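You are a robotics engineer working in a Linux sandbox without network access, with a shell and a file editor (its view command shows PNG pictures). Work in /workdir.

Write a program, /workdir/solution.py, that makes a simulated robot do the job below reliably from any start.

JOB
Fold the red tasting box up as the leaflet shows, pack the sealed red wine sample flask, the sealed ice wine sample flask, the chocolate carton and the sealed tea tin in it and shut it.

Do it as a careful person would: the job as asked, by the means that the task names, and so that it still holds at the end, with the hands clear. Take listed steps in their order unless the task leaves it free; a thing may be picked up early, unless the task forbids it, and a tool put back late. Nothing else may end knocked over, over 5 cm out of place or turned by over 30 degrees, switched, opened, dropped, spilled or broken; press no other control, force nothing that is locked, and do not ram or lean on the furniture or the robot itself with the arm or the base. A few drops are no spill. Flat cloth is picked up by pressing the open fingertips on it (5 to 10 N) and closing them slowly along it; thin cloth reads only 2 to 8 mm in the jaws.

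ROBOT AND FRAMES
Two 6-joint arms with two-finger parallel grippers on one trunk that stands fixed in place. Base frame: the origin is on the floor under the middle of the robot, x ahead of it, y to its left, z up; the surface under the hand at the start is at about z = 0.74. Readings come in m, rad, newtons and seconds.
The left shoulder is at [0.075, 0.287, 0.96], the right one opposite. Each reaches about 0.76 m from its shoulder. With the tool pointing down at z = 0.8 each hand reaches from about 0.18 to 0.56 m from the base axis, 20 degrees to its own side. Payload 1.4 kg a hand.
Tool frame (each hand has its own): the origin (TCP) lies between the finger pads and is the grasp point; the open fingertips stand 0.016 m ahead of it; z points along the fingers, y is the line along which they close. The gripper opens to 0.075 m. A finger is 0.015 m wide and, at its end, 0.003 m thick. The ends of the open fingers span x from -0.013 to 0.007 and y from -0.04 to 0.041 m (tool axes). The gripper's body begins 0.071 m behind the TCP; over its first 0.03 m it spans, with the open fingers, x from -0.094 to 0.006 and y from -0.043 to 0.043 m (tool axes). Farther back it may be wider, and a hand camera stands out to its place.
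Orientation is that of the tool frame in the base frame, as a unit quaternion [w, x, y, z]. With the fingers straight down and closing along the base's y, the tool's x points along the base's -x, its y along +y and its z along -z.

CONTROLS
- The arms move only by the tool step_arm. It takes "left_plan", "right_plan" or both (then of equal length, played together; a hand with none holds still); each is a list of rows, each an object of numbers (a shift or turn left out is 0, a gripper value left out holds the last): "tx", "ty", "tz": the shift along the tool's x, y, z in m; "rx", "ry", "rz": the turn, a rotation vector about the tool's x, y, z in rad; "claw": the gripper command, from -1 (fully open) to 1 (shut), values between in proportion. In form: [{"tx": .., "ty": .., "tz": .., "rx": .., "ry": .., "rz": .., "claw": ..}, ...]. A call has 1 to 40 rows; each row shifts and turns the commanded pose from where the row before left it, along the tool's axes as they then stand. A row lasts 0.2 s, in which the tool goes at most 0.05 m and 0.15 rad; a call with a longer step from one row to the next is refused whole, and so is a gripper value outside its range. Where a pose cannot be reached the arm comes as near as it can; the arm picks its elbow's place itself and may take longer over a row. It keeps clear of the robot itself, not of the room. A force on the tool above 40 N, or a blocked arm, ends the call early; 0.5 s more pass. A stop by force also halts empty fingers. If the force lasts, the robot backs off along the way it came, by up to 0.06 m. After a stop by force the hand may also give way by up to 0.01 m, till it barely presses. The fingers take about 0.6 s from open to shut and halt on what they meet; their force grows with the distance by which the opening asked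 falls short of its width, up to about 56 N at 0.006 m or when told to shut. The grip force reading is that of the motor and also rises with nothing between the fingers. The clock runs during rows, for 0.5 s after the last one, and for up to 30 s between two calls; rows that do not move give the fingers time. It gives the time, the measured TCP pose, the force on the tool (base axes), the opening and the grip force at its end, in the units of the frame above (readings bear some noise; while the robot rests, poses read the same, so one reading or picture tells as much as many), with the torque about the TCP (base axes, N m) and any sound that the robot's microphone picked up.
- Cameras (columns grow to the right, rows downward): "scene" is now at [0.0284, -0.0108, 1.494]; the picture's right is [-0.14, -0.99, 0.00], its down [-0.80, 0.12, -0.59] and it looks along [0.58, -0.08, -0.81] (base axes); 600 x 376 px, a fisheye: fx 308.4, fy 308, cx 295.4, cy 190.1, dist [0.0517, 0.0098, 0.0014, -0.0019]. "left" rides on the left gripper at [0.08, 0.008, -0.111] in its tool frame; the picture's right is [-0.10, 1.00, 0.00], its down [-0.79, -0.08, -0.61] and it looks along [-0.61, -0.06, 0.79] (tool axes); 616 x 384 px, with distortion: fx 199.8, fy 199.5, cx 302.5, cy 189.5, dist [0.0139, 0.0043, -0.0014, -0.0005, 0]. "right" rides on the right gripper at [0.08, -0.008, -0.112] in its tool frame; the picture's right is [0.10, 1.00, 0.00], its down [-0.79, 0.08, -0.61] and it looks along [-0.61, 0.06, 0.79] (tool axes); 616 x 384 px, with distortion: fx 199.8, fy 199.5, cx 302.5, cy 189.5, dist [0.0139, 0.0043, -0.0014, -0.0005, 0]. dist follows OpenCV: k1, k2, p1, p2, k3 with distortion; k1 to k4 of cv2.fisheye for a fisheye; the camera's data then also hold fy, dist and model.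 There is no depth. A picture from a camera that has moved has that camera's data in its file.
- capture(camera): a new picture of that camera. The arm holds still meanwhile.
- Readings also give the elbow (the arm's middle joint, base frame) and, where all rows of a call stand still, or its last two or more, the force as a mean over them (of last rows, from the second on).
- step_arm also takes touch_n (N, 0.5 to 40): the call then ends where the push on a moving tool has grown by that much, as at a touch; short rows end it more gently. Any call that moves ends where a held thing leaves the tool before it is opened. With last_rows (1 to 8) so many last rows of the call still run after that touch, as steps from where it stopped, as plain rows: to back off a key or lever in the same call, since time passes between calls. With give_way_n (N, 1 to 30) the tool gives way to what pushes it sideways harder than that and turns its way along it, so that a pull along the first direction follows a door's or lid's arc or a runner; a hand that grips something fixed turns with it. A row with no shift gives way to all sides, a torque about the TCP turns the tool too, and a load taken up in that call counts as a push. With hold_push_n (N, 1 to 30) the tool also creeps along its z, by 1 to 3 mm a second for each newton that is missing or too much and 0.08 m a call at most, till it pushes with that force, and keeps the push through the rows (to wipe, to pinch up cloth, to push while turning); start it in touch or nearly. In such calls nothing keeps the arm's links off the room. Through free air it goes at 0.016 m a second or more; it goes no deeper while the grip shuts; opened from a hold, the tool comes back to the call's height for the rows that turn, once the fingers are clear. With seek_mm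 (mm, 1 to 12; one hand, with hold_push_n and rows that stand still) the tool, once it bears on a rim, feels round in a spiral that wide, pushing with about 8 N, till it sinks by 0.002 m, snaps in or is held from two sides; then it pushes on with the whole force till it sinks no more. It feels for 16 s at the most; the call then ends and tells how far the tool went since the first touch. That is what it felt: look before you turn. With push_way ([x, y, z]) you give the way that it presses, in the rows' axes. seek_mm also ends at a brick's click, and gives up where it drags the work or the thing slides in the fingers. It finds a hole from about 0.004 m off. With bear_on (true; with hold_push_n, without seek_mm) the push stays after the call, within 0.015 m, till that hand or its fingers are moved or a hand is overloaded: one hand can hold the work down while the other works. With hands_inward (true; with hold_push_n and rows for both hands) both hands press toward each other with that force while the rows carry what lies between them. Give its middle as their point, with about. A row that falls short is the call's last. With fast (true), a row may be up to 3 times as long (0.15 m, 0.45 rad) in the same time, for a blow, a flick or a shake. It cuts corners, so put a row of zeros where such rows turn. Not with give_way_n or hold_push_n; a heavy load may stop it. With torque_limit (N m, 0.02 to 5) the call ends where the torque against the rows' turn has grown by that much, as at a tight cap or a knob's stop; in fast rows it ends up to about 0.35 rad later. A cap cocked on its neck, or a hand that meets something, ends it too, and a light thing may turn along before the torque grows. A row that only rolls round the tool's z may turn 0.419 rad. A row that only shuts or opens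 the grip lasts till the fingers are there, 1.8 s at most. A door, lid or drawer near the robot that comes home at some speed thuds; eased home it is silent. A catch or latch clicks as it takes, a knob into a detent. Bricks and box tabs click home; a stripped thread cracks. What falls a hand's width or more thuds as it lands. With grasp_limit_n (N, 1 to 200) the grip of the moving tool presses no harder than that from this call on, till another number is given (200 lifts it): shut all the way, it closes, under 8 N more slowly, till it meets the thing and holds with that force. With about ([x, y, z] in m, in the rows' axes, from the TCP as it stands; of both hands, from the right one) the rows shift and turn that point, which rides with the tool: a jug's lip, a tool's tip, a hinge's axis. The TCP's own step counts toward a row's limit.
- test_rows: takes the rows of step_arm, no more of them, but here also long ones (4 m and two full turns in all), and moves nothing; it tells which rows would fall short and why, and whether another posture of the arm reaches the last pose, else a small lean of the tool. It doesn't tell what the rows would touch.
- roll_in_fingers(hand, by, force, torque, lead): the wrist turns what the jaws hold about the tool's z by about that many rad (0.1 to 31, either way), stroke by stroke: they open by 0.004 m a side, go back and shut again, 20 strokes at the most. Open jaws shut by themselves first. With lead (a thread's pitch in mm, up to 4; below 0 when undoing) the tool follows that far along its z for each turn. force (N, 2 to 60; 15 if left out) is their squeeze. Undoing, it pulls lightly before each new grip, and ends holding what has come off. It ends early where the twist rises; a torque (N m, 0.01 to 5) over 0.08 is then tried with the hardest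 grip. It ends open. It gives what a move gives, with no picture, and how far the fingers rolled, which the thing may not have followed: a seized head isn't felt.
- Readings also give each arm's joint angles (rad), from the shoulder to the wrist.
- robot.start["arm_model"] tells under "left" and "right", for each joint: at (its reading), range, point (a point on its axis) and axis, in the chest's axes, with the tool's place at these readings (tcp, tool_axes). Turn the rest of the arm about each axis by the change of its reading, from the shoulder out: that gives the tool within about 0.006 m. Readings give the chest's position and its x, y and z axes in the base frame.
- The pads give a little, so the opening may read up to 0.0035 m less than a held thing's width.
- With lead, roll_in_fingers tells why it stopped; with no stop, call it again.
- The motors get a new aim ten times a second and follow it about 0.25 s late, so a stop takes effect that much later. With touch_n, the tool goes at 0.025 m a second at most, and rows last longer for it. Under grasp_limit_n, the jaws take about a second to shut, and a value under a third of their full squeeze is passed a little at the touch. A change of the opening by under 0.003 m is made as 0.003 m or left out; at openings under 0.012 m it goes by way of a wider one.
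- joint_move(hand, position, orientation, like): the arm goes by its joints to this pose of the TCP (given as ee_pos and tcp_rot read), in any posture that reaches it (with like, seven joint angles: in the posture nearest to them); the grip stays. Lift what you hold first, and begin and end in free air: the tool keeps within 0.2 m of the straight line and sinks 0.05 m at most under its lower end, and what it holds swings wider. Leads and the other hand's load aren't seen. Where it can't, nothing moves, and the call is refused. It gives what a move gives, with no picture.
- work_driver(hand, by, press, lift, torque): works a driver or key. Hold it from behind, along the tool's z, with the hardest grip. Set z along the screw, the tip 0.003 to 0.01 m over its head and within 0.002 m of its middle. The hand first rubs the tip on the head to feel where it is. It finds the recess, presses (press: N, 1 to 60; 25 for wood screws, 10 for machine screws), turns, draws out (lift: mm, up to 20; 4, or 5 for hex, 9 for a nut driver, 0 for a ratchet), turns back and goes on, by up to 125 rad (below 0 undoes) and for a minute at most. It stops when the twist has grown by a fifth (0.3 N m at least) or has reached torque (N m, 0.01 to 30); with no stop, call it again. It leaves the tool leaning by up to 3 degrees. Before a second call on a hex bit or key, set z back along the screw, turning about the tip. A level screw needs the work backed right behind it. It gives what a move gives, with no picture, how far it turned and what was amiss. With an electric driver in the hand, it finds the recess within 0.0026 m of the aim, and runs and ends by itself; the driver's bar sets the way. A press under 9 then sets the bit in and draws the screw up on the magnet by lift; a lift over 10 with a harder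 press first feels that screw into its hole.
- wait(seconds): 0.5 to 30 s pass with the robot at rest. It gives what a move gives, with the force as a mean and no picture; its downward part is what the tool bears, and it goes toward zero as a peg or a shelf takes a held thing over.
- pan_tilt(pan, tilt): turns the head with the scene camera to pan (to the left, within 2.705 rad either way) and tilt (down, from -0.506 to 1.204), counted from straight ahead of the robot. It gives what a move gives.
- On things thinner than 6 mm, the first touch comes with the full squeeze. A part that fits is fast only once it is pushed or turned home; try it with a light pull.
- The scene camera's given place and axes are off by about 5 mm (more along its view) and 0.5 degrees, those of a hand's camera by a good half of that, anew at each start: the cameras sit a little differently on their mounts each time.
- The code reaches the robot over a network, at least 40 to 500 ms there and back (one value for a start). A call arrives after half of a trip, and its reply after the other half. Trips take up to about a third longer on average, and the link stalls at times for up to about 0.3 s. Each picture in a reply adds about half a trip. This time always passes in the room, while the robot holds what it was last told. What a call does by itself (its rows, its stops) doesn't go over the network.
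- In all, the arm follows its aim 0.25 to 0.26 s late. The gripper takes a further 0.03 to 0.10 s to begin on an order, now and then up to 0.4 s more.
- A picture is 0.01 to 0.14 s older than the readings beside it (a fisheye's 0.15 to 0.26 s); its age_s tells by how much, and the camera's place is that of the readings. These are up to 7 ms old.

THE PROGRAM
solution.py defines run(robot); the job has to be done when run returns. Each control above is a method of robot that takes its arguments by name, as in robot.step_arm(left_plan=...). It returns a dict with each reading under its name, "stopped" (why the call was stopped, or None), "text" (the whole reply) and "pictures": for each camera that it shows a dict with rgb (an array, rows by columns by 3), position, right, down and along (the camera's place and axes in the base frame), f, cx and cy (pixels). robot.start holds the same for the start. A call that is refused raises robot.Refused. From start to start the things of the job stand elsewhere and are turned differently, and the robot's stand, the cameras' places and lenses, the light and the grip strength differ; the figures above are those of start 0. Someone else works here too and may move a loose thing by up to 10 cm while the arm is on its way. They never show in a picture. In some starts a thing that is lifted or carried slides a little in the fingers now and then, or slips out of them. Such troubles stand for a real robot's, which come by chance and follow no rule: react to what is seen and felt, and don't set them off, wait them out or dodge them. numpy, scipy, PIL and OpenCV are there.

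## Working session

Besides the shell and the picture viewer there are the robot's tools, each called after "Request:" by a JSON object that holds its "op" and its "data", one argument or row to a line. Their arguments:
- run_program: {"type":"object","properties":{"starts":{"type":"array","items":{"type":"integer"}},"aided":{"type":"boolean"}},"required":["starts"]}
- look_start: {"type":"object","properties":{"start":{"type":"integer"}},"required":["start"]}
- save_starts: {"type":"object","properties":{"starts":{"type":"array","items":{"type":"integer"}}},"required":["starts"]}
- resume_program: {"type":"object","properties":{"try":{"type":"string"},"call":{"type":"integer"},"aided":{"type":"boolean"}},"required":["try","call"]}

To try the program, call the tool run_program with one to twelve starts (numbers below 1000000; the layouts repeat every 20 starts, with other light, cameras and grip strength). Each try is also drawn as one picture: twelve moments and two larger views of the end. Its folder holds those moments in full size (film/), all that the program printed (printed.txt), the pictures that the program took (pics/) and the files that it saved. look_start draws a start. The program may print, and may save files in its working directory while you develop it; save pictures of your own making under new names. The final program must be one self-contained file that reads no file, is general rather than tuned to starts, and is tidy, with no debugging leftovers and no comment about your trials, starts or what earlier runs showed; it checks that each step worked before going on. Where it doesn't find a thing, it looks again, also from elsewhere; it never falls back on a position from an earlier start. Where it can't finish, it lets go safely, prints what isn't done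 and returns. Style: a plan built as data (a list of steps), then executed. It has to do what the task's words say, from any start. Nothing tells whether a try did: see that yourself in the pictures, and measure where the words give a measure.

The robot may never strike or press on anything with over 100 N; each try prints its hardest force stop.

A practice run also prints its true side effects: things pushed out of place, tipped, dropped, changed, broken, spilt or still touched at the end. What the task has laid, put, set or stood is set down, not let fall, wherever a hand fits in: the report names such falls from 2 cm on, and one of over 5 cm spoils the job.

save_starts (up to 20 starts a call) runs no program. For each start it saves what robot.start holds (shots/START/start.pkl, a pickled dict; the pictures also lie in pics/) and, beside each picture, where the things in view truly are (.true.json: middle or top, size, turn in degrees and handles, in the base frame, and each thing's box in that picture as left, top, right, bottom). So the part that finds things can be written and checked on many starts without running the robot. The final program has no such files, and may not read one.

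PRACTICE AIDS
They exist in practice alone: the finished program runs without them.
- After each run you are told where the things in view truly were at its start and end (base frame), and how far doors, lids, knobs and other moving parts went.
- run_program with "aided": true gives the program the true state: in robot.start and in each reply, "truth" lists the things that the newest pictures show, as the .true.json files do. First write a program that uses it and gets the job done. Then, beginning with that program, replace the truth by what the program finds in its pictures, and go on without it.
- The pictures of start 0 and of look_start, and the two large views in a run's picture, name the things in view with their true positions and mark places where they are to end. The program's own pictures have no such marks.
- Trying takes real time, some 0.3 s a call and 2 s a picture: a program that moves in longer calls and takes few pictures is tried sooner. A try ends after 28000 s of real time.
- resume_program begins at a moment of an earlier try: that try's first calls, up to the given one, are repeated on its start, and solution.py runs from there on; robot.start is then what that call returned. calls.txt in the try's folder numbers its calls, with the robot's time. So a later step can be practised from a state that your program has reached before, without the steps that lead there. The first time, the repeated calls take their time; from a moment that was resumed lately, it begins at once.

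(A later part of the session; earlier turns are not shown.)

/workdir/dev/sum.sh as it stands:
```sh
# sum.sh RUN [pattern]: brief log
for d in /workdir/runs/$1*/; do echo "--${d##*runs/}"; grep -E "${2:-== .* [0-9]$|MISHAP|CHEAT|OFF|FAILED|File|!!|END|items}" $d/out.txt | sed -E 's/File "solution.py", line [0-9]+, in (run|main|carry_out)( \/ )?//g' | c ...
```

Request:
{"op": "run_program", "data": {
  "starts": [0,14,1,2,3,4,6,7],
  "aided": true
}}

```text
start 0: the program ran to its end; ended at 860 s after 376 calls; force stops 0; side effects: none; picture: runs/048_start0/film.png
truly, at the start (base frame, m): red tasting box middle [0.298, -0.033, 0.741], turned -76.0 degrees; sealed red wine sample flask middle [0.347, 0.212, 0.75], turned -92.0 degrees; red tasting box inside top [0.299, -0.033, 0.742], turned -76.0 degrees; sealed ice wine sample flask middle [0.459, 0.225, 0.75], turned -176.0 degrees; chocolate carton middle [0.3, -0.279, 0.75], turned -158.0 degrees; sealed tea tin middle [0.535, -0.22, 0.751], turned 14.0 degrees; red tasting box right front ear middle [0.24, -0.183, 0.741], turned to -0.0 degrees (shut 90.0, open 0.0); red tasting box right side middle [0.329, -0.162, 0.741], turned to 0.0 degrees (shut 90.0, open 0.0); red tasting box left side middle [0.267, 0.095, 0.741], turned to 0.0 degrees (shut 90.0, open 0.0); red tasting box left front ear middle [0.178, 0.073, 0.741], turned to -0.0 degrees (shut 90.0, open 0.0); red tasting box right back ear middle [0.416, -0.14, 0.741], turned to 0.0 degrees (shut 90.0, open 0.0); red tasting box front wall middle [0.209, -0.055, 0.741], turned to -0.0 degrees (shut 90.0, open 0.0); red tasting box left back ear middle [0.354, 0.116, 0.741], turned to 0.0 degrees (shut 90.0,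 open 0.0); red tasting box wall top middle [0.182, -0.061, 0.741], turned to -0.0 degrees (shut 90.0, open 0.0); red tasting box inner wall middle [0.155, -0.068, 0.741], turned to -0.0 degrees (shut 90.0, open 0.0); red tasting box back wall middle [0.386, -0.012, 0.741], turned to -0.0 degrees (shut 90.0, open 0.0)
truly, at the end (base frame, m): red tasting box left lid wing middle [0.335, 0.099, 0.771], turned to 90.3 degrees (shut 90.0, open 0.0); red tasting box left side middle [0.334, 0.103, 0.767], turned to 89.3 degrees (shut 90.0, open 0.0); red tasting box right side middle [0.336, -0.109, 0.767], turned to 89.3 degrees (shut 90.0, open 0.0); red tasting box right lid wing middle [0.336, -0.105, 0.771], turned to 91.1 degrees (shut 90.0, open 0.0); red tasting box left front ear middle [0.272, 0.073, 0.767], turned to 89.6 degrees (shut 90.0, open 0.0); red tasting box right front ear middle [0.273, -0.081, 0.767], turned to 89.6 degrees (shut 90.0, open 0.0); red tasting box lid middle [0.338, -0.003, 0.791], turned to 91.9 degrees (shut 90.0, open 0.0); red tasting box wall top middle [0.272, -0.004, 0.793], turned to 90.6 degrees (shut 90.0, open 0.0); red tasting box lid flap middle [0.277, -0.004, 0.767], turned to 88.3 degrees (shut 90.0, open 0.0); red tasting box front wall middle [0.27, -0.004, 0.767], turned to 89.5 degrees (shut 90.0, open 0.0); red tasting box back wall middle [0.399, -0.003, 0.767], turned to 90.0 degrees (shut 90.0, open 0.0)
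truly, parts that move: red tasting box right front ear turns from 90 (shut) to 0 (open) degrees: -0 at the start, -5.8 to 147.2 on the way, 89.6 at the end; red tasting box right side turns from 90 (shut) to 0 (open) degrees: 0 at the start, 0 to 140.5 on the way, 89.3 at the end; red tasting box left side turns from 90 (shut) to 0 (open) degrees: 0 at the start, 0 to 140.9 on the way, 89.3 at the end; red tasting box left front ear turns from 90 (shut) to 0 (open) degrees: -0 at the start, -6.5 to 142.5 on the way, 89.6 at the end; red tasting box right back ear turns from 90 (shut) to 0 (open) degrees: 0 at the start, -5.8 to 147.3 on the way, 89.6 at the end; red tasting box front wall turns from 90 (shut) to 0 (open) degrees: -0 at the start, -0 to 90.5 on the way, 89.5 at the end; red tasting box left back ear turns from 90 (shut) to 0 (open) degrees: 0 at the start, -6.5 to 149.5 on the way, 89.6 at the end; red tasting box wall top turns from 90 (shut) to 0 (open) degrees: -0 at the start, -0 to 103.2 on the way, 90.6 at the end

start 14: the program ran to its end; ended at 504 s after 260 calls; force stops 0; side effects: none; picture: runs/048_start14/film.png
truly, at the start (base frame, m): red tasting box middle [0.43, 0.129, 0.741], turned -115.0 degrees; sealed red wine sample flask middle [0.359, 0.327, 0.751], turned 158.0 degrees; red tasting box inside top [0.431, 0.129, 0.742], turned -115.0 degrees; sealed ice wine sample flask middle [0.491, 0.336, 0.75], turned -90.0 degrees; chocolate carton middle [0.321, -0.166, 0.75], turned 57.0 degrees; sealed tea tin middle [0.443, -0.15, 0.751], turned -154.0 degrees; red tasting box inner wall middle [0.297, 0.192, 0.741], turned to 0.0 degrees (shut 90.0, open 0.0); red tasting box wall top middle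 [0.322, 0.18, 0.741], turned to 0.0 degrees (shut 90.0, open 0.0); red tasting box front wall middle [0.348, 0.168, 0.741], turned to -0.0 degrees (shut 90.0, open 0.0); red tasting box right side middle [0.373, 0.01, 0.741], turned to -0.0 degrees (shut 90.0, open 0.0); red tasting box left front ear middle [0.404, 0.287, 0.741], turned to 0.0 degrees (shut 90.0, open 0.0); red tasting box right back ear middle [0.454, -0.029, 0.741], turned to 0.0 degrees (shut 90.0, open 0.0); red tasting box right front ear middle [0.291, 0.049, 0.741], turned to -0.0 degrees (shut 90.0, open 0.0); red tasting box left side middle [0.487, 0.248, 0.741], turned to 0.0 degrees (shut 90.0, open 0.0); red tasting box right lid wing middle [0.541, -0.059, 0.741], turned to 0.0 degrees (shut 90.0, open 0.0); red tasting box back wall middle [0.512, 0.09, 0.741], turned to 0.0 degrees (shut 90.0, open 0.0)
truly, at the end (base frame, m): red tasting box middle [0.41, 0.05, 0.741], turned -96.0 degrees; sealed red wine sample flask middle [0.358, 0.328, 0.75], turned 156.0 degrees; red tasting box inside top [0.412, 0.05, 0.742], turned -96.0 degrees; sealed ice wine sample flask middle [0.491, 0.336, 0.75], turned -90.0 degrees; chocolate carton middle [0.312, -0.256, 0.75], turned 57.0 degrees; sealed tea tin middle [0.508, -0.225, 0.751], turned -153.0 degrees; red tasting box right side middle [0.399, -0.058, 0.767], turned to 82.5 degrees (shut 90.0, open 0.0); red tasting box left side middle [0.422, 0.159, 0.767], turned to 82.0 degrees (shut 90.0, open 0.0); red tasting box left front ear middle [0.354, 0.138, 0.771], turned to 84.1 degrees (shut 90.0, open 0.0); red tasting box right front ear middle [0.338, -0.023, 0.77], turned to 86.6 degrees (shut 90.0, open 0.0); red tasting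 box right back ear middle [0.466, -0.038, 0.77], turned to 85.3 degrees (shut 90.0, open 0.0); red tasting box left back ear middle [0.482, 0.125, 0.77], turned to 87.2 degrees (shut 90.0, open 0.0); red tasting box wall top middle [0.303, 0.062, 0.774], turned to 0.8 degrees (shut 90.0, open 0.0); red tasting box inner wall middle [0.282, 0.064, 0.792], turned to 0.0 degrees (shut 90.0, open 0.0); red tasting box front wall middle [0.326, 0.059, 0.757], turned to 37.8 degrees (shut 90.0, open 0.0); red tasting box right lid wing middle [0.577, -0.09, 0.741], turned to 0.1 degrees (shut 90.0, open 0.0)
truly, parts that move: red tasting box inner wall turns from 90 (shut) to 0 (open) degrees: 0 at the start, 0 to 0 on the way, 0 at the end; red tasting box wall top turns from 90 (shut) to 0 (open) degrees: 0 at the start, 0 to 0.8 on the way, 0.8 at the end; red tasting box front wall turns from 90 (shut) to 0 (open) degrees: -0 at the start, -0 to 72 on the way, 37.8 at the end; red tasting box right side turns from 90 (shut) to 0 (open) degrees: -0 at the start, -0 to 139.5 on the way, 82.5 at the end; red tasting box left front ear turns from 90 (shut) to 0 (open) degrees: 0 at the start, -5.7 to 146.1 on the way, 84.1 at the end; red tasting box right back ear turns from 90 (shut) to 0 (open) degrees: 0 at the start, -3.8 to 146.6 on the way, 85.3 at the end; red tasting box right front ear turns from 90 (shut) to 0 (open) degrees: -0 at the start, -3.8 to 148 on the way, 86.6 at the end; red tasting box left side turns from 90 (shut) to 0 (open) degrees: 0 at the start, 0 to 140.4 on the way, 82 at the end

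start 1: the program ran to its end; ended at 930 s after 346 calls; force stops 0; side effects: none; picture: runs/048_start1/film.png
truly, at the start (base frame, m): red tasting box middle [0.452, -0.095, 0.741], turned -100.0 degrees; sealed red wine sample flask middle [0.329, 0.117, 0.75], turned -95.0 degrees; red tasting box inside top [0.453, -0.095, 0.742], turned -100.0 degrees; sealed ice wine sample flask middle [0.548, 0.11, 0.75], turned 118.0 degrees; chocolate carton middle [0.534, -0.315, 0.75], turned -83.0 degrees; sealed tea tin middle [0.347, -0.439, 0.751], turned -121.0 degrees; red tasting box inner wall middle [0.307, -0.068, 0.741], turned to -0.0 degrees (shut 90.0, open 0.0); red tasting box left front ear middle [0.386, 0.051, 0.741], turned to -0.0 degrees (shut 90.0, open 0.0); red tasting box wall top middle [0.335, -0.073, 0.741], turned to -0.0 degrees (shut 90.0, open 0.0); red tasting box front wall middle [0.363, -0.078, 0.741], turned to -0.0 degrees (shut 90.0, open 0.0); red tasting box left side middle [0.476, 0.035, 0.741], turned to 0.0 degrees (shut 90.0, open 0.0); red tasting box right front ear middle [0.338, -0.208, 0.741], turned to -0.0 degrees (shut 90.0, open 0.0); red tasting box left back ear middle [0.564, 0.018, 0.741], turned to 0.0 degrees (shut 90.0, open 0.0); red tasting box right side middle [0.428, -0.225, 0.741], turned to 0.0 degrees (shut 90.0, open 0.0); red tasting box back wall middle [0.541, -0.111, 0.741], turned to -0.0 degrees (shut 90.0, open 0.0); red tasting box right back ear middle [0.516, -0.241, 0.741], turned to 0.0 degrees (shut 90.0, open 0.0)
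truly, at the end (base frame, m): red tasting box left lid wing middle [0.324, 0.099, 0.774], turned to 90.4 degrees (shut 90.0, open 0.0); red tasting box left side middle [0.321, 0.103, 0.767], turned to 89.4 degrees (shut 90.0, open 0.0); red tasting box right lid wing middle [0.329, -0.105, 0.774], turned to 90.4 degrees (shut 90.0, open 0.0); red tasting box right side middle [0.326, -0.109, 0.767], turned to 89.4 degrees (shut 90.0, open 0.0); red tasting box right front ear middle [0.263, -0.082, 0.767], turned to 89.6 degrees (shut 90.0, open 0.0); red tasting box left front ear middle [0.26, 0.072, 0.767], turned to 89.6 degrees (shut 90.0, open 0.0); red tasting box lid middle [0.33, -0.003, 0.793], turned to 92.0 degrees (shut 90.0, open 0.0); red tasting box wall top middle [0.261, -0.005, 0.793], turned to 91.9 degrees (shut 90.0, open 0.0); red tasting box lid flap middle [0.268, -0.004, 0.771], turned to 87.7 degrees (shut 90.0, open 0.0); red tasting box inner wall middle [0.264, -0.005, 0.767], turned to 87.4 degrees (shut 90.0, open 0.0); red tasting box front wall middle [0.259, -0.005, 0.767], turned to 89.5 degrees (shut 90.0, open 0.0); red tasting box back wall middle [0.39, -0.002, 0.767], turned to 87.7 degrees (shut 90.0, open 0.0)
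truly, parts that move: red tasting box inner wall turns from 90 (shut) to 0 (open) degrees: -0 at the start, -0 to 107.5 on the way, 87.4 at the end; red tasting box left front ear turns from 90 (shut) to 0 (open) degrees: -0 at the start, -2.7 to 147 on the way, 89.6 at the end; red tasting box wall top turns from 90 (shut) to 0 (open) degrees: -0 at the start, -0 to 102.7 on the way, 91.9 at the end; red tasting box front wall turns from 90 (shut) to 0 (open) degrees: -0 at the start, -0 to 90.5 on the way, 89.5 at the end; red tasting box left side turns from 90 (shut) to 0 (open) degrees: 0 at the start, 0 to 138.7 on the way, 89.4 at the end; red tasting box right front ear turns from 90 (shut) to 0 (open) degrees: -0 at the start, -4.8 to 148 on the way, 89.6 at the end; red tasting box left back ear turns from 90 (shut) to 0 (open) degrees: 0 at the start, -2.6 to 149.7 on the way, 89.5 at the end; red tasting box right side turns from 90 (shut) to 0 (open) degrees: 0 at the start, 0 to 140 on the way, 89.4 at the end

start 2: the program ran to its end; ended at 834 s after 360 calls; force stops 0; side effects: none; picture: runs/048_start2/film.png
truly, at the start (base frame, m): red tasting box middle [0.442, -0.083, 0.741], turned -101.0 degrees; sealed red wine sample flask middle [0.314, 0.188, 0.75], turned -87.0 degrees; red tasting box inside top [0.443, -0.084, 0.742], turned -101.0 degrees; sealed ice wine sample flask middle [0.504, 0.173, 0.75], turned -106.0 degrees; chocolate carton middle [0.282, -0.258, 0.75], turned -32.0 degrees; sealed tea tin middle [0.434, -0.36, 0.751], turned 26.0 degrees; red tasting box right front ear middle [0.327, -0.195, 0.741], turned to -0.0 degrees (shut 90.0, open 0.0); red tasting box inner wall middle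 [0.298, -0.055, 0.741], turned to -0.0 degrees (shut 90.0, open 0.0); red tasting box left front ear middle [0.377, 0.063, 0.741], turned to -0.0 degrees (shut 90.0, open 0.0); red tasting box right side middle [0.417, -0.213, 0.741], turned to 0.0 degrees (shut 90.0, open 0.0); red tasting box wall top middle [0.325, -0.061, 0.741], turned to -0.0 degrees (shut 90.0, open 0.0); red tasting box front wall middle [0.353, -0.066, 0.741], turned to -0.0 degrees (shut 90.0, open 0.0); red tasting box right back ear middle [0.505, -0.23, 0.741], turned to 0.0 degrees (shut 90.0, open 0.0); red tasting box left side middle [0.467, 0.046, 0.741], turned to 0.0 degrees (shut 90.0, open 0.0); red tasting box back wall middle [0.531, -0.101, 0.741], turned to -0.0 degrees (shut 90.0, open 0.0); red tasting box right lid wing middle [0.596, -0.238, 0.741], turned to 0.0 degrees (shut 90.0, open 0.0)
truly, at the end (base frame, m): red tasting box left side middle [0.335, 0.105, 0.767], turned to 89.3 degrees (shut 90.0, open 0.0); red tasting box left lid wing middle [0.336, 0.101, 0.771], turned to 90.8 degrees (shut 90.0, open 0.0); red tasting box right lid wing middle [0.331, -0.104, 0.771], turned to 90.2 degrees (shut 90.0, open 0.0); red tasting box right side middle [0.33, -0.108, 0.767], turned to 89.3 degrees (shut 90.0, open 0.0); red tasting box left front ear middle [0.272, 0.077, 0.767], turned to 89.6 degrees (shut 90.0, open 0.0); red tasting box right front ear middle [0.269, -0.077, 0.767], turned to 89.6 degrees (shut 90.0, open 0.0); red tasting box wall top middle [0.27, 0.0, 0.793], turned to 91.3 degrees (shut 90.0, open 0.0); red tasting box lid middle [0.336, -0.001, 0.791], turned to 92.0 degrees (shut 90.0, open 0.0); red tasting box inner wall middle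 [0.273, 0.0, 0.767], turned to 87.9 degrees (shut 90.0, open 0.0); red tasting box lid flap middle [0.276, 0.0, 0.766], turned to 88.2 degrees (shut 90.0, open 0.0); red tasting box front wall middle [0.268, 0.0, 0.767], turned to 89.5 degrees (shut 90.0, open 0.0); red tasting box back wall middle [0.397, -0.003, 0.767], turned to 90.1 degrees (shut 90.0, open 0.0)
truly, parts that move: red tasting box right front ear turns from 90 (shut) to 0 (open) degrees: -0 at the start, -2.9 to 146.8 on the way, 89.6 at the end; red tasting box inner wall turns from 90 (shut) to 0 (open) degrees: -0 at the start, -0 to 106.6 on the way, 87.9 at the end; red tasting box left front ear turns from 90 (shut) to 0 (open) degrees: -0 at the start, -4.6 to 148 on the way, 89.6 at the end; red tasting box right side turns from 90 (shut) to 0 (open) degrees: 0 at the start, 0 to 138.9 on the way, 89.3 at the end; red tasting box wall top turns from 90 (shut) to 0 (open) degrees: -0 at the start, -0 to 100.2 on the way, 91.3 at the end; red tasting box front wall turns from 90 (shut) to 0 (open) degrees: -0 at the start, -0 to 90.2 on the way, 89.5 at the end; red tasting box right back ear turns from 90 (shut) to 0 (open) degrees: 0 at the start, -2.8 to 149.4 on the way, 89.7 at the end; red tasting box left side turns from 90 (shut) to 0 (open) degrees: 0 at the start, 0 to 139.9 on the way, 89.3 at the end

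start 3: the program ran to its end; ended at 959 s after 426 calls; force stops 0; side effects: none; picture: runs/048_start3/film.png
truly, at the start (base frame, m): red tasting box middle [0.403, -0.071, 0.741], turned -90.0 degrees; sealed red wine sample flask middle [0.303, 0.128, 0.75], turned -93.0 degrees; red tasting box inside top [0.404, -0.071, 0.742], turned -90.0 degrees; sealed ice wine sample flask middle [0.475, 0.111, 0.75], turned -92.0 degrees; chocolate carton middle [0.332, -0.296, 0.75], turned -80.0 degrees; sealed tea tin middle [0.489, -0.336, 0.751], turned 147.0 degrees; red tasting box left front ear middle [0.311, 0.06, 0.741], turned to -0.0 degrees (shut 90.0, open 0.0); red tasting box right side middle [0.403, -0.203, 0.741], turned to 0.0 degrees (shut 90.0, open 0.0); red tasting box right front ear middle [0.312, -0.203, 0.741], turned to -0.0 degrees (shut 90.0, open 0.0); red tasting box left side middle [0.403, 0.061, 0.741], turned to 0.0 degrees (shut 90.0, open 0.0); red tasting box right back ear middle [0.493, -0.203, 0.741], turned to 0.0 degrees (shut 90.0, open 0.0); red tasting box front wall middle [0.312, -0.071, 0.741], turned to -0.0 degrees (shut 90.0, open 0.0); red tasting box wall top middle [0.284, -0.072, 0.741], turned to -0.0 degrees (shut 90.0, open 0.0); red tasting box left back ear middle [0.492, 0.061, 0.741], turned to 0.0 degrees (shut 90.0, open 0.0); red tasting box inner wall middle [0.256, -0.072, 0.741], turned to -0.0 degrees (shut 90.0, open 0.0); red tasting box back wall middle [0.494, -0.071, 0.741], turned to -0.0 degrees (shut 90.0, open 0.0)
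truly, at the end (base frame, m): red tasting box middle [0.33, -0.007, 0.741], turned -91.0 degrees; sealed red wine sample flask middle [0.336, 0.063, 0.752], turned -90.0 degrees; red tasting box left lid wing middle [0.333, 0.096, 0.775], turned to 89.6 degrees (shut 90.0, open 0.0); red tasting box right lid wing middle [0.33, -0.109, 0.775], turned to 90.0 degrees (shut 90.0, open 0.0); red tasting box left side middle [0.331, 0.099, 0.767], turned to 89.2 degrees (shut 90.0, open 0.0); red tasting box right side middle [0.329, -0.113, 0.767], turned to 89.2 degrees (shut 90.0, open 0.0); red tasting box left front ear middle [0.269, 0.071, 0.767], turned to 89.6 degrees (shut 90.0, open 0.0); red tasting box right front ear middle [0.267, -0.083, 0.767], turned to 89.6 degrees (shut 90.0, open 0.0); red tasting box lid middle [0.336, -0.007, 0.795], turned to 90.8 degrees (shut 90.0, open 0.0); red tasting box wall top middle [0.267, -0.006, 0.793], turned to 87.7 degrees (shut 90.0, open 0.0); red tasting box lid flap middle [0.274, -0.006, 0.774], turned to 88.9 degrees (shut 90.0, open 0.0); red tasting box front wall middle [0.265, -0.006, 0.767], turned to 89.5 degrees (shut 90.0, open 0.0); red tasting box back wall middle [0.396, -0.008, 0.767], turned to 87.6 degrees (shut 90.0, open 0.0)
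truly, parts that move: red tasting box left front ear turns from 90 (shut) to 0 (open) degrees: -0 at the start, -3.5 to 147.9 on the way, 89.6 at the end; red tasting box right side turns from 90 (shut) to 0 (open) degrees: 0 at the start, 0 to 139.3 on the way, 89.2 at the end; red tasting box right front ear turns from 90 (shut) to 0 (open) degrees: -0 at the start, -3.5 to 145.7 on the way, 89.6 at the end; red tasting box left side turns from 90 (shut) to 0 (open) degrees: 0 at the start, 0 to 139.3 on the way, 89.2 at the end; red tasting box right back ear turns from 90 (shut) to 0 (open) degrees: 0 at the start, -3.5 to 134.9 on the way, 89.5 at the end; red tasting box front wall turns from 90 (shut) to 0 (open) degrees: -0 at the start, -0 to 90.5 on the way, 89.5 at the end; red tasting box wall top turns from 90 (shut) to 0 (open) degrees: -0 at the start, -0 to 101.6 on the way, 87.7 at the end; red tasting box left back ear turns from 90 (shut) to 0 (open) degrees: 0 at the start, -3.5 to 146.6 on the way, 89.5 at the end

start 4: the program ran to its end; ended at 820 s after 351 calls; force stops 0; side effects: none; picture: runs/048_start4/film.png
truly, at the start (base frame, m): red tasting box middle [0.413, 0.011, 0.741], turned -126.0 degrees; sealed red wine sample flask middle [0.3, 0.221, 0.75], turned -103.0 degrees; red tasting box inside top [0.413, 0.01, 0.742], turned -126.0 degrees; sealed ice wine sample flask middle [0.526, 0.22, 0.75], turned 100.0 degrees; chocolate carton middle [0.332, -0.235, 0.75], turned 172.0 degrees; sealed tea tin middle [0.466, -0.278, 0.751], turned 133.0 degrees; red tasting box right back ear middle [0.408, -0.148, 0.741], turned to 0.0 degrees (shut 90.0, open 0.0); red tasting box right side middle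 [0.335, -0.096, 0.741], turned to 0.0 degrees (shut 90.0, open 0.0); red tasting box right lid wing middle [0.487, -0.194, 0.741], turned to 0.0 degrees (shut 90.0, open 0.0); red tasting box inner wall middle [0.294, 0.098, 0.741], turned to -0.0 degrees (shut 90.0, open 0.0); red tasting box right front ear middle [0.261, -0.041, 0.741], turned to -0.0 degrees (shut 90.0, open 0.0); red tasting box wall top middle [0.316, 0.081, 0.741], turned to -0.0 degrees (shut 90.0, open 0.0); red tasting box back wall middle [0.486, -0.042, 0.741], turned to -0.0 degrees (shut 90.0, open 0.0); red tasting box front wall middle [0.339, 0.065, 0.741], turned to -0.0 degrees (shut 90.0, open 0.0); red tasting box lid middle [0.556, -0.094, 0.741], turned to -0.0 degrees (shut 90.0, open 0.0); red tasting box left front ear middle [0.416, 0.171, 0.741], turned to -0.0 degrees (shut 90.0, open 0.0)
truly, at the end (base frame, m): red tasting box middle [0.351, 0.005, 0.741], turned -91.0 degrees; sealed red wine sample flask middle [0.349, 0.071, 0.752], turned -89.0 degrees; red tasting box inside top [0.352, 0.005, 0.742], turned -91.0 degrees; sealed ice wine sample flask middle [0.351, 0.02, 0.752], turned 90.0 degrees; chocolate carton middle [0.331, -0.046, 0.752], turned 179.0 degrees; sealed tea tin middle [0.382, -0.041, 0.753], turned 133.0 degrees; red tasting box left side middle [0.352, 0.111, 0.767], turned to 89.6 degrees (shut 90.0, open 0.0); red tasting box right side middle [0.35, -0.102, 0.767], turned to 89.4 degrees (shut 90.0, open 0.0); red tasting box left front ear middle [0.289, 0.082, 0.767], turned to 89.6 degrees (shut 90.0, open 0.0); red tasting box right front ear middle [0.288, -0.072, 0.767], turned to 89.6 degrees (shut 90.0, open 0.0); red tasting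 box left back ear middle [0.416, 0.083, 0.767], turned to 85.9 degrees (shut 90.0, open 0.0); red tasting box right back ear middle [0.415, -0.074, 0.767], turned to 85.8 degrees (shut 90.0, open 0.0); red tasting box left lid wing middle [0.499, 0.106, 0.822], turned to 90.7 degrees (shut 90.0, open 0.0); red tasting box right lid wing middle [0.497, -0.099, 0.822], turned to 90.6 degrees (shut 90.0, open 0.0); red tasting box wall top middle [0.289, 0.005, 0.793], turned to 92.6 degrees (shut 90.0, open 0.0); red tasting box inner wall middle [0.291, 0.005, 0.767], turned to 86.6 degrees (shut 90.0, open 0.0)
truly, parts that move: red tasting box right back ear turns from 90 (shut) to 0 (open) degrees: 0 at the start, -1.3 to 146.8 on the way, 85.8 at the end; red tasting box right side turns from 90 (shut) to 0 (open) degrees: 0 at the start, 0 to 137.9 on the way, 89.4 at the end; red tasting box right lid wing turns from 90 (shut) to 0 (open) degrees: 0 at the start, 0 to 151.4 on the way, 90.6 at the end; red tasting box inner wall turns from 90 (shut) to 0 (open) degrees: -0 at the start, -0 to 108.2 on the way, 86.6 at the end; red tasting box right front ear turns from 90 (shut) to 0 (open) degrees: -0 at the start, -1.3 to 148.8 on the way, 89.6 at the end; red tasting box wall top turns from 90 (shut) to 0 (open) degrees: -0 at the start, -0 to 100.5 on the way, 92.6 at the end; red tasting box back wall turns from 90 (shut) to 0 (open) degrees: -0 at the start, -1.8 to 84.3 on the way, 26.6 at the end; red tasting box front wall turns from 90 (shut) to 0 (open) degrees: -0 at the start, -0 to 90.3 on the way, 89.5 at the end

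start 6: the program ran to its end; ended at 937 s after 371 calls; force stops 0; side effects: sealed red wine sample flask was let fall 2 cm into its place; picture: runs/048_start6/film.png
truly, at the start (base frame, m): red tasting box middle [0.326, 0.002, 0.741], turned -119.0 degrees; sealed red wine sample flask middle [0.252, 0.248, 0.75], turned 88.0 degrees; red tasting box inside top [0.327, 0.001, 0.742], turned -119.0 degrees; sealed ice wine sample flask middle [0.465, 0.203, 0.75], turned -108.0 degrees; chocolate carton middle [0.349, -0.215, 0.75], turned 106.0 degrees; sealed tea tin middle [0.463, -0.286, 0.751], turned 23.0 degrees; red tasting box right side middle [0.262, -0.113, 0.741], turned to 0.0 degrees (shut 90.0, open 0.0); red tasting box left front ear middle [0.311, 0.161, 0.741], turned to -0.0 degrees (shut 90.0, open 0.0); red tasting box right front ear middle [0.182, -0.069, 0.741], turned to -0.0 degrees (shut 90.0, open 0.0); red tasting box left side middle [0.391, 0.117, 0.741], turned to 0.0 degrees (shut 90.0, open 0.0); red tasting box right back ear middle [0.341, -0.157, 0.741], turned to 0.0 degrees (shut 90.0, open 0.0); red tasting box front wall middle [0.247, 0.046, 0.741], turned to -0.0 degrees (shut 90.0, open 0.0); red tasting box wall top middle [0.222, 0.06, 0.741], turned to -0.0 degrees (shut 90.0, open 0.0); red tasting box inner wall middle [0.198, 0.074, 0.741], turned to -0.0 degrees (shut 90.0, open 0.0); red tasting box back wall middle [0.406, -0.043, 0.741], turned to -0.0 degrees (shut 90.0, open 0.0); red tasting box left back ear middle [0.469, 0.073, 0.741], turned to 0.0 degrees (shut 90.0, open 0.0)
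truly, at the end (base frame, m): red tasting box left side middle [0.332, 0.107, 0.767], turned to 89.4 degrees (shut 90.0, open 0.0); red tasting box left lid wing middle [0.333, 0.103, 0.771], turned to 89.9 degrees (shut 90.0, open 0.0); red tasting box right side middle [0.336, -0.106, 0.767], turned to 89.4 degrees (shut 90.0, open 0.0); red tasting box right lid wing middle [0.337, -0.102, 0.771], turned to 90.3 degrees (shut 90.0, open 0.0); red tasting box left front ear middle [0.27, 0.076, 0.767], turned to 89.6 degrees (shut 90.0, open 0.0); red tasting box right front ear middle [0.273, -0.078, 0.767], turned to 89.6 degrees (shut 90.0, open 0.0); red tasting box lid middle [0.338, 0.001, 0.79], turned to 92.6 degrees (shut 90.0, open 0.0); red tasting box wall top middle [0.271, -0.001, 0.793], turned to 91.6 degrees (shut 90.0, open 0.0); red tasting box inner wall middle [0.274, -0.001, 0.767], turned to 87.6 degrees (shut 90.0, open 0.0); red tasting box lid flap middle [0.277, -0.001, 0.766], turned to 87.6 degrees (shut 90.0, open 0.0); red tasting box front wall middle [0.269, -0.001, 0.767], turned to 89.5 degrees (shut 90.0, open 0.0); red tasting box back wall middle [0.399, 0.002, 0.767], turned to 90.0 degrees (shut 90.0, open 0.0)
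truly, parts that move: red tasting box right side turns from 90 (shut) to 0 (open) degrees: 0 at the start, 0 to 140.7 on the way, 89.4 at the end; red tasting box left front ear turns from 90 (shut) to 0 (open) degrees: -0 at the start, -9.4 to 145.4 on the way, 89.6 at the end; red tasting box right front ear turns from 90 (shut) to 0 (open) degrees: -0 at the start, -6.3 to 146.7 on the way, 89.6 at the end; red tasting box left side turns from 90 (shut) to 0 (open) degrees: 0 at the start, 0 to 142.3 on the way, 89.4 at the end; red tasting box right back ear turns from 90 (shut) to 0 (open) degrees: 0 at the start, -6.3 to 149.8 on the way, 89.6 at the end; red tasting box front wall turns from 90 (shut) to 0 (open) degrees: -0 at the start, -0 to 90.5 on the way, 89.5 at the end; red tasting box wall top turns from 90 (shut) to 0 (open) degrees: -0 at the start, -0 to 102.3 on the way, 91.6 at the end; red tasting box inner wall turns from 90 (shut) to 0 (open) degrees: -0 at the start, -0 to 108 on the way, 87.6 at the end

start 7: the program ran to its end; ended at 1001 s after 376 calls; force stops 1, the hardest at 40 N; side effects: none; picture: runs/048_start7/film.png
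truly, at the start (base frame, m): red tasting box middle [0.406, 0.021, 0.741], turned -109.0 degrees; sealed red wine sample flask middle [0.313, 0.277, 0.75], turned -99.0 degrees; red tasting box inside top [0.407, 0.02, 0.742], turned -109.0 degrees; sealed ice wine sample flask middle [0.493, 0.282, 0.75], turned -98.0 degrees; chocolate carton middle [0.307, -0.217, 0.75], turned -22.0 degrees; sealed tea tin middle [0.498, -0.226, 0.751], turned 124.0 degrees; red tasting box right side middle [0.362, -0.104, 0.741], turned to 0.0 degrees (shut 90.0, open 0.0); red tasting box right front ear middle [0.276, -0.074, 0.741], turned to -0.0 degrees (shut 90.0, open 0.0); red tasting box right back ear middle [0.447, -0.133, 0.741], turned to 0.0 degrees (shut 90.0, open 0.0); red tasting box front wall middle [0.32, 0.051, 0.741], turned to -0.0 degrees (shut 90.0, open 0.0); red tasting box left front ear middle [0.362, 0.175, 0.741], turned to -0.0 degrees (shut 90.0, open 0.0); red tasting box wall top middle [0.293, 0.06, 0.741], turned to -0.0 degrees (shut 90.0, open 0.0); red tasting box inner wall middle [0.267, 0.069, 0.741], turned to -0.0 degrees (shut 90.0, open 0.0); red tasting box back wall middle [0.491, -0.009, 0.741], turned to -0.0 degrees (shut 90.0, open 0.0); red tasting box left side middle [0.449, 0.146, 0.741], turned to 0.0 degrees (shut 90.0, open 0.0); red tasting box right lid wing middle [0.537, -0.154, 0.741], turned to 0.0 degrees (shut 90.0, open 0.0)
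truly, at the end (base frame, m): red tasting box left lid wing middle [0.337, 0.105, 0.772], turned to 90.3 degrees (shut 90.0, open 0.0); red tasting box left side middle [0.335, 0.109, 0.767], turned to 89.5 degrees (shut 90.0, open 0.0); red tasting box right lid wing middle [0.336, -0.1, 0.772], turned to 89.8 degrees (shut 90.0, open 0.0); red tasting box right side middle [0.334, -0.103, 0.767], turned to 89.5 degrees (shut 90.0, open 0.0); red tasting box left front ear middle [0.272, 0.08, 0.767], turned to 89.6 degrees (shut 90.0, open 0.0); red tasting box right front ear middle [0.271, -0.074, 0.767], turned to 89.6 degrees (shut 90.0, open 0.0); red tasting box lid middle [0.34, 0.003, 0.791], turned to 93.8 degrees (shut 90.0, open 0.0); red tasting box wall top middle [0.272, 0.003, 0.793], turned to 93.5 degrees (shut 90.0, open 0.0); red tasting box lid flap middle [0.278, 0.003, 0.768], turned to 86.1 degrees (shut 90.0, open 0.0); red tasting box inner wall middle [0.275, 0.003, 0.767], turned to 85.7 degrees (shut 90.0, open 0.0); red tasting box front wall middle [0.269, 0.003, 0.767], turned to 89.5 degrees (shut 90.0, open 0.0); red tasting box back wall middle [0.4, 0.002, 0.767], turned to 87.8 degrees (shut 90.0, open 0.0)
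truly, parts that move: red tasting box right side turns from 90 (shut) to 0 (open) degrees: 0 at the start, 0 to 139.6 on the way, 89.5 at the end; red tasting box right front ear turns from 90 (shut) to 0 (open) degrees: -0 at the start, -4 to 145.3 on the way, 89.6 at the end; red tasting box right back ear turns from 90 (shut) to 0 (open) degrees: 0 at the start, -4 to 146 on the way, 89.5 at the end; red tasting box front wall turns from 90 (shut) to 0 (open) degrees: -0 at the start, -0 to 89.9 on the way, 89.5 at the end; red tasting box left front ear turns from 90 (shut) to 0 (open) degrees: -0 at the start, -5.2 to 149.1 on the way, 89.6 at the end; red tasting box wall top turns from 90 (shut) to 0 (open) degrees: -0 at the start, -0 to 101 on the way, 93.5 at the end; red tasting box inner wall turns from 90 (shut) to 0 (open) degrees: -0 at the start, -0 to 102.1 on the way, 85.7 at the end; red tasting box back wall turns from 90 (shut) to 0 (open) degrees: -0 at the start, -1.8 to 90.5 on the way, 87.8 at the end
```

```bash
cd /workdir; sh dev/sum.sh 048 "== .* [2-9]$|MISHAP|OFF|FAILED|File|END" 150 | sed -E 's/(LBE|LFE|RBE|RFE|LS|RS)=[0-9]+ ?//g'
```

```text
--048_start0/
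OFF wall top 91 80
OFF inner wall 93 99
OFF inner wall 98 89
OFF wall top 84 91
OFF inner wall 100 89
OFF wall top 83 91
OFF tuck 79 88
OFF inner wall 101 89
#376 [END] t=860 est BW=91 FW=90 IW=101 L=88 LW=88 RW=90 T=79 WT=83 B334,-3,0 | true BW=90 FW=90 L=92 L
--048_start1/
OFF wall top 90 74
OFF inner wall 90 105
OFF inner wall 93 87
OFF inner wall 93 87
OFF inner wall 94 87
OFF inner wall 94 87
OFF inner wall 94 87
OFF inner wall 95 87
OFF inner wall 96 87
OFF inner wall 98 87
OFF wall top 85 92
OFF inner wall 99 87
OFF tuck 78 88
#346 [END] t=928 est BW=89 FW=90 IW=99 L=90 LW=89 RW=89 T=78 WT=85 B330,-3,2 | true BW=88 FW=90 IW=87 L=92 LFE
--048_start14/
#55 MISHAP a move was cut short (stopped in row 5 (right hand): the held thing left the tool; the commanded pose is now the measured one)
#215 MISHAP the hands would meet
OFF right side 90 82
OFF right side 89 82
#227 MISHAP the hands would meet
OFF right side 91 82
OFF right side 89 82
== #236 roll the inner wall over the ears 2
#239 MISHAP the hands would meet
OFF right side 91 82
OFF right side 89 82
== #248 roll the inner wall over the ears 3
#251 MISHAP the hands would meet
OFF right side 91 82
OFF right side 89 82
#260  <run_path>.Failed: 4 tries did not do it
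--048_start2/
OFF wall top 91 74
OFF inner wall 93 105
OFF inner wall 95 88
OFF inner wall 94 88
OFF inner wall 97 88
OFF wall top 84 91
OFF inner wall 100 88
OFF wall top 84 91
OFF inner wall 100 88
OFF tuck 80 88
#360 [END] t=833 est BW=91 FW=89 IW=100 L=88 LW=89 RW=88 T=80 WT=84 B334,-2,-1 | true BW=90 FW=90 IW=88 L=92 L
--048_start3/
OFF wall top 90 74
OFF inner wall 93 105
== #226 fold the back wall up 2
OFF right back ear 79 88
OFF right back ear 79 88
OFF right back ear 79 88
OFF right back ear 79 88
OFF right back ear 79 88
OFF right back ear 79 88
OFF right back ear 79 88
OFF right back ear 79 87
== #363 fold the left wing in 2
OFF right back ear 79 86
OFF right back ear 79 86
OFF inner wall 98 92
OFF right back ear 80 86
OFF inner wall 102 92
OFF right back ear 80 90
OFF wall top 81 88
OFF inner wall 103 92
#426 [END] t=958 est BW=88 FW=89 IW=103 L=90 LW=87 RW=88 T=84 WT=81 B329,-3,-1 | true BW=88 FW=90 L=91 
--048_start4/
OFF inner wall 93 105
OFF wall top 91 74
OFF inner wall 93 86
OFF inner wall 93 86
OFF inner wall 94 86
OFF inner wall 94 86
OFF inner wall 94 86
OFF inner wall 95 86
OFF inner wall 95 86
OFF inner wall 100 87
OFF wall top 84 93
#300 MISHAP the right hand cannot reach [182. -52. 160.]
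OFF inner wall 102 87
OFF wall top 82 93
OFF inner wall 102 87
OFF wall top 82 93
#313 MISHAP the right hand cannot reach [181. -59. 163.]
OFF inner wall 104 87
OFF wall top 80 93
OFF inner wall 104 87
OFF wall top 80 93
== #322 fold the tuck in 2
OFF inner wall 107 87
OFF wall top 77 93
== #337 fold the tuck in 3
OFF inner wall 110 87
OFF wall top 75 93
#351  <run_path>.Failed: 4 tries did not do it
--048_start6/
== #75 fold the right side up 2
OFF inner wall 93 102
OFF wall top 91 74
OFF inner wall 95 88
OFF inner wall 95 88
#371 [END] t=936 est BW=91 FW=89 IW=95 L=88 LW=88 RW=89 T=84 WT=89 B338,-2,1 | true BW=90 FW=90 IW=88 L=93 LFE
--048_start7/
OFF wall top 91 80
OFF inner wall 93 86
OFF inner wall 93 86
OFF inner wall 93 86
OFF inner wall 94 86
#259 MISHAP a move was cut short (stopped in row 5 (right hand): the held thing left the tool; the commanded pose is now the measured one)
#261 MISHAP a move was cut short (stopped in row 3 (right hand): the force on the tool passed its limit at 40 N (the readings are from after the stop)
OFF inner wall 94 86
== #266 pack the chocolate carton 2
OFF inner wall 94 86
OFF inner wall 94 86
OFF inner wall 94 86
OFF inner wall 96 86
OFF inner wall 100 86
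OFF wall top 84 94
OFF inner wall 101 86
OFF wall top 83 94
#376 [END] t=999 est BW=89 FW=89 IW=101 L=91 LW=89 RW=88 T=84 WT=83 B336,6,0 | true BW=88 FW=90 IW=86 L=94 LFE
```

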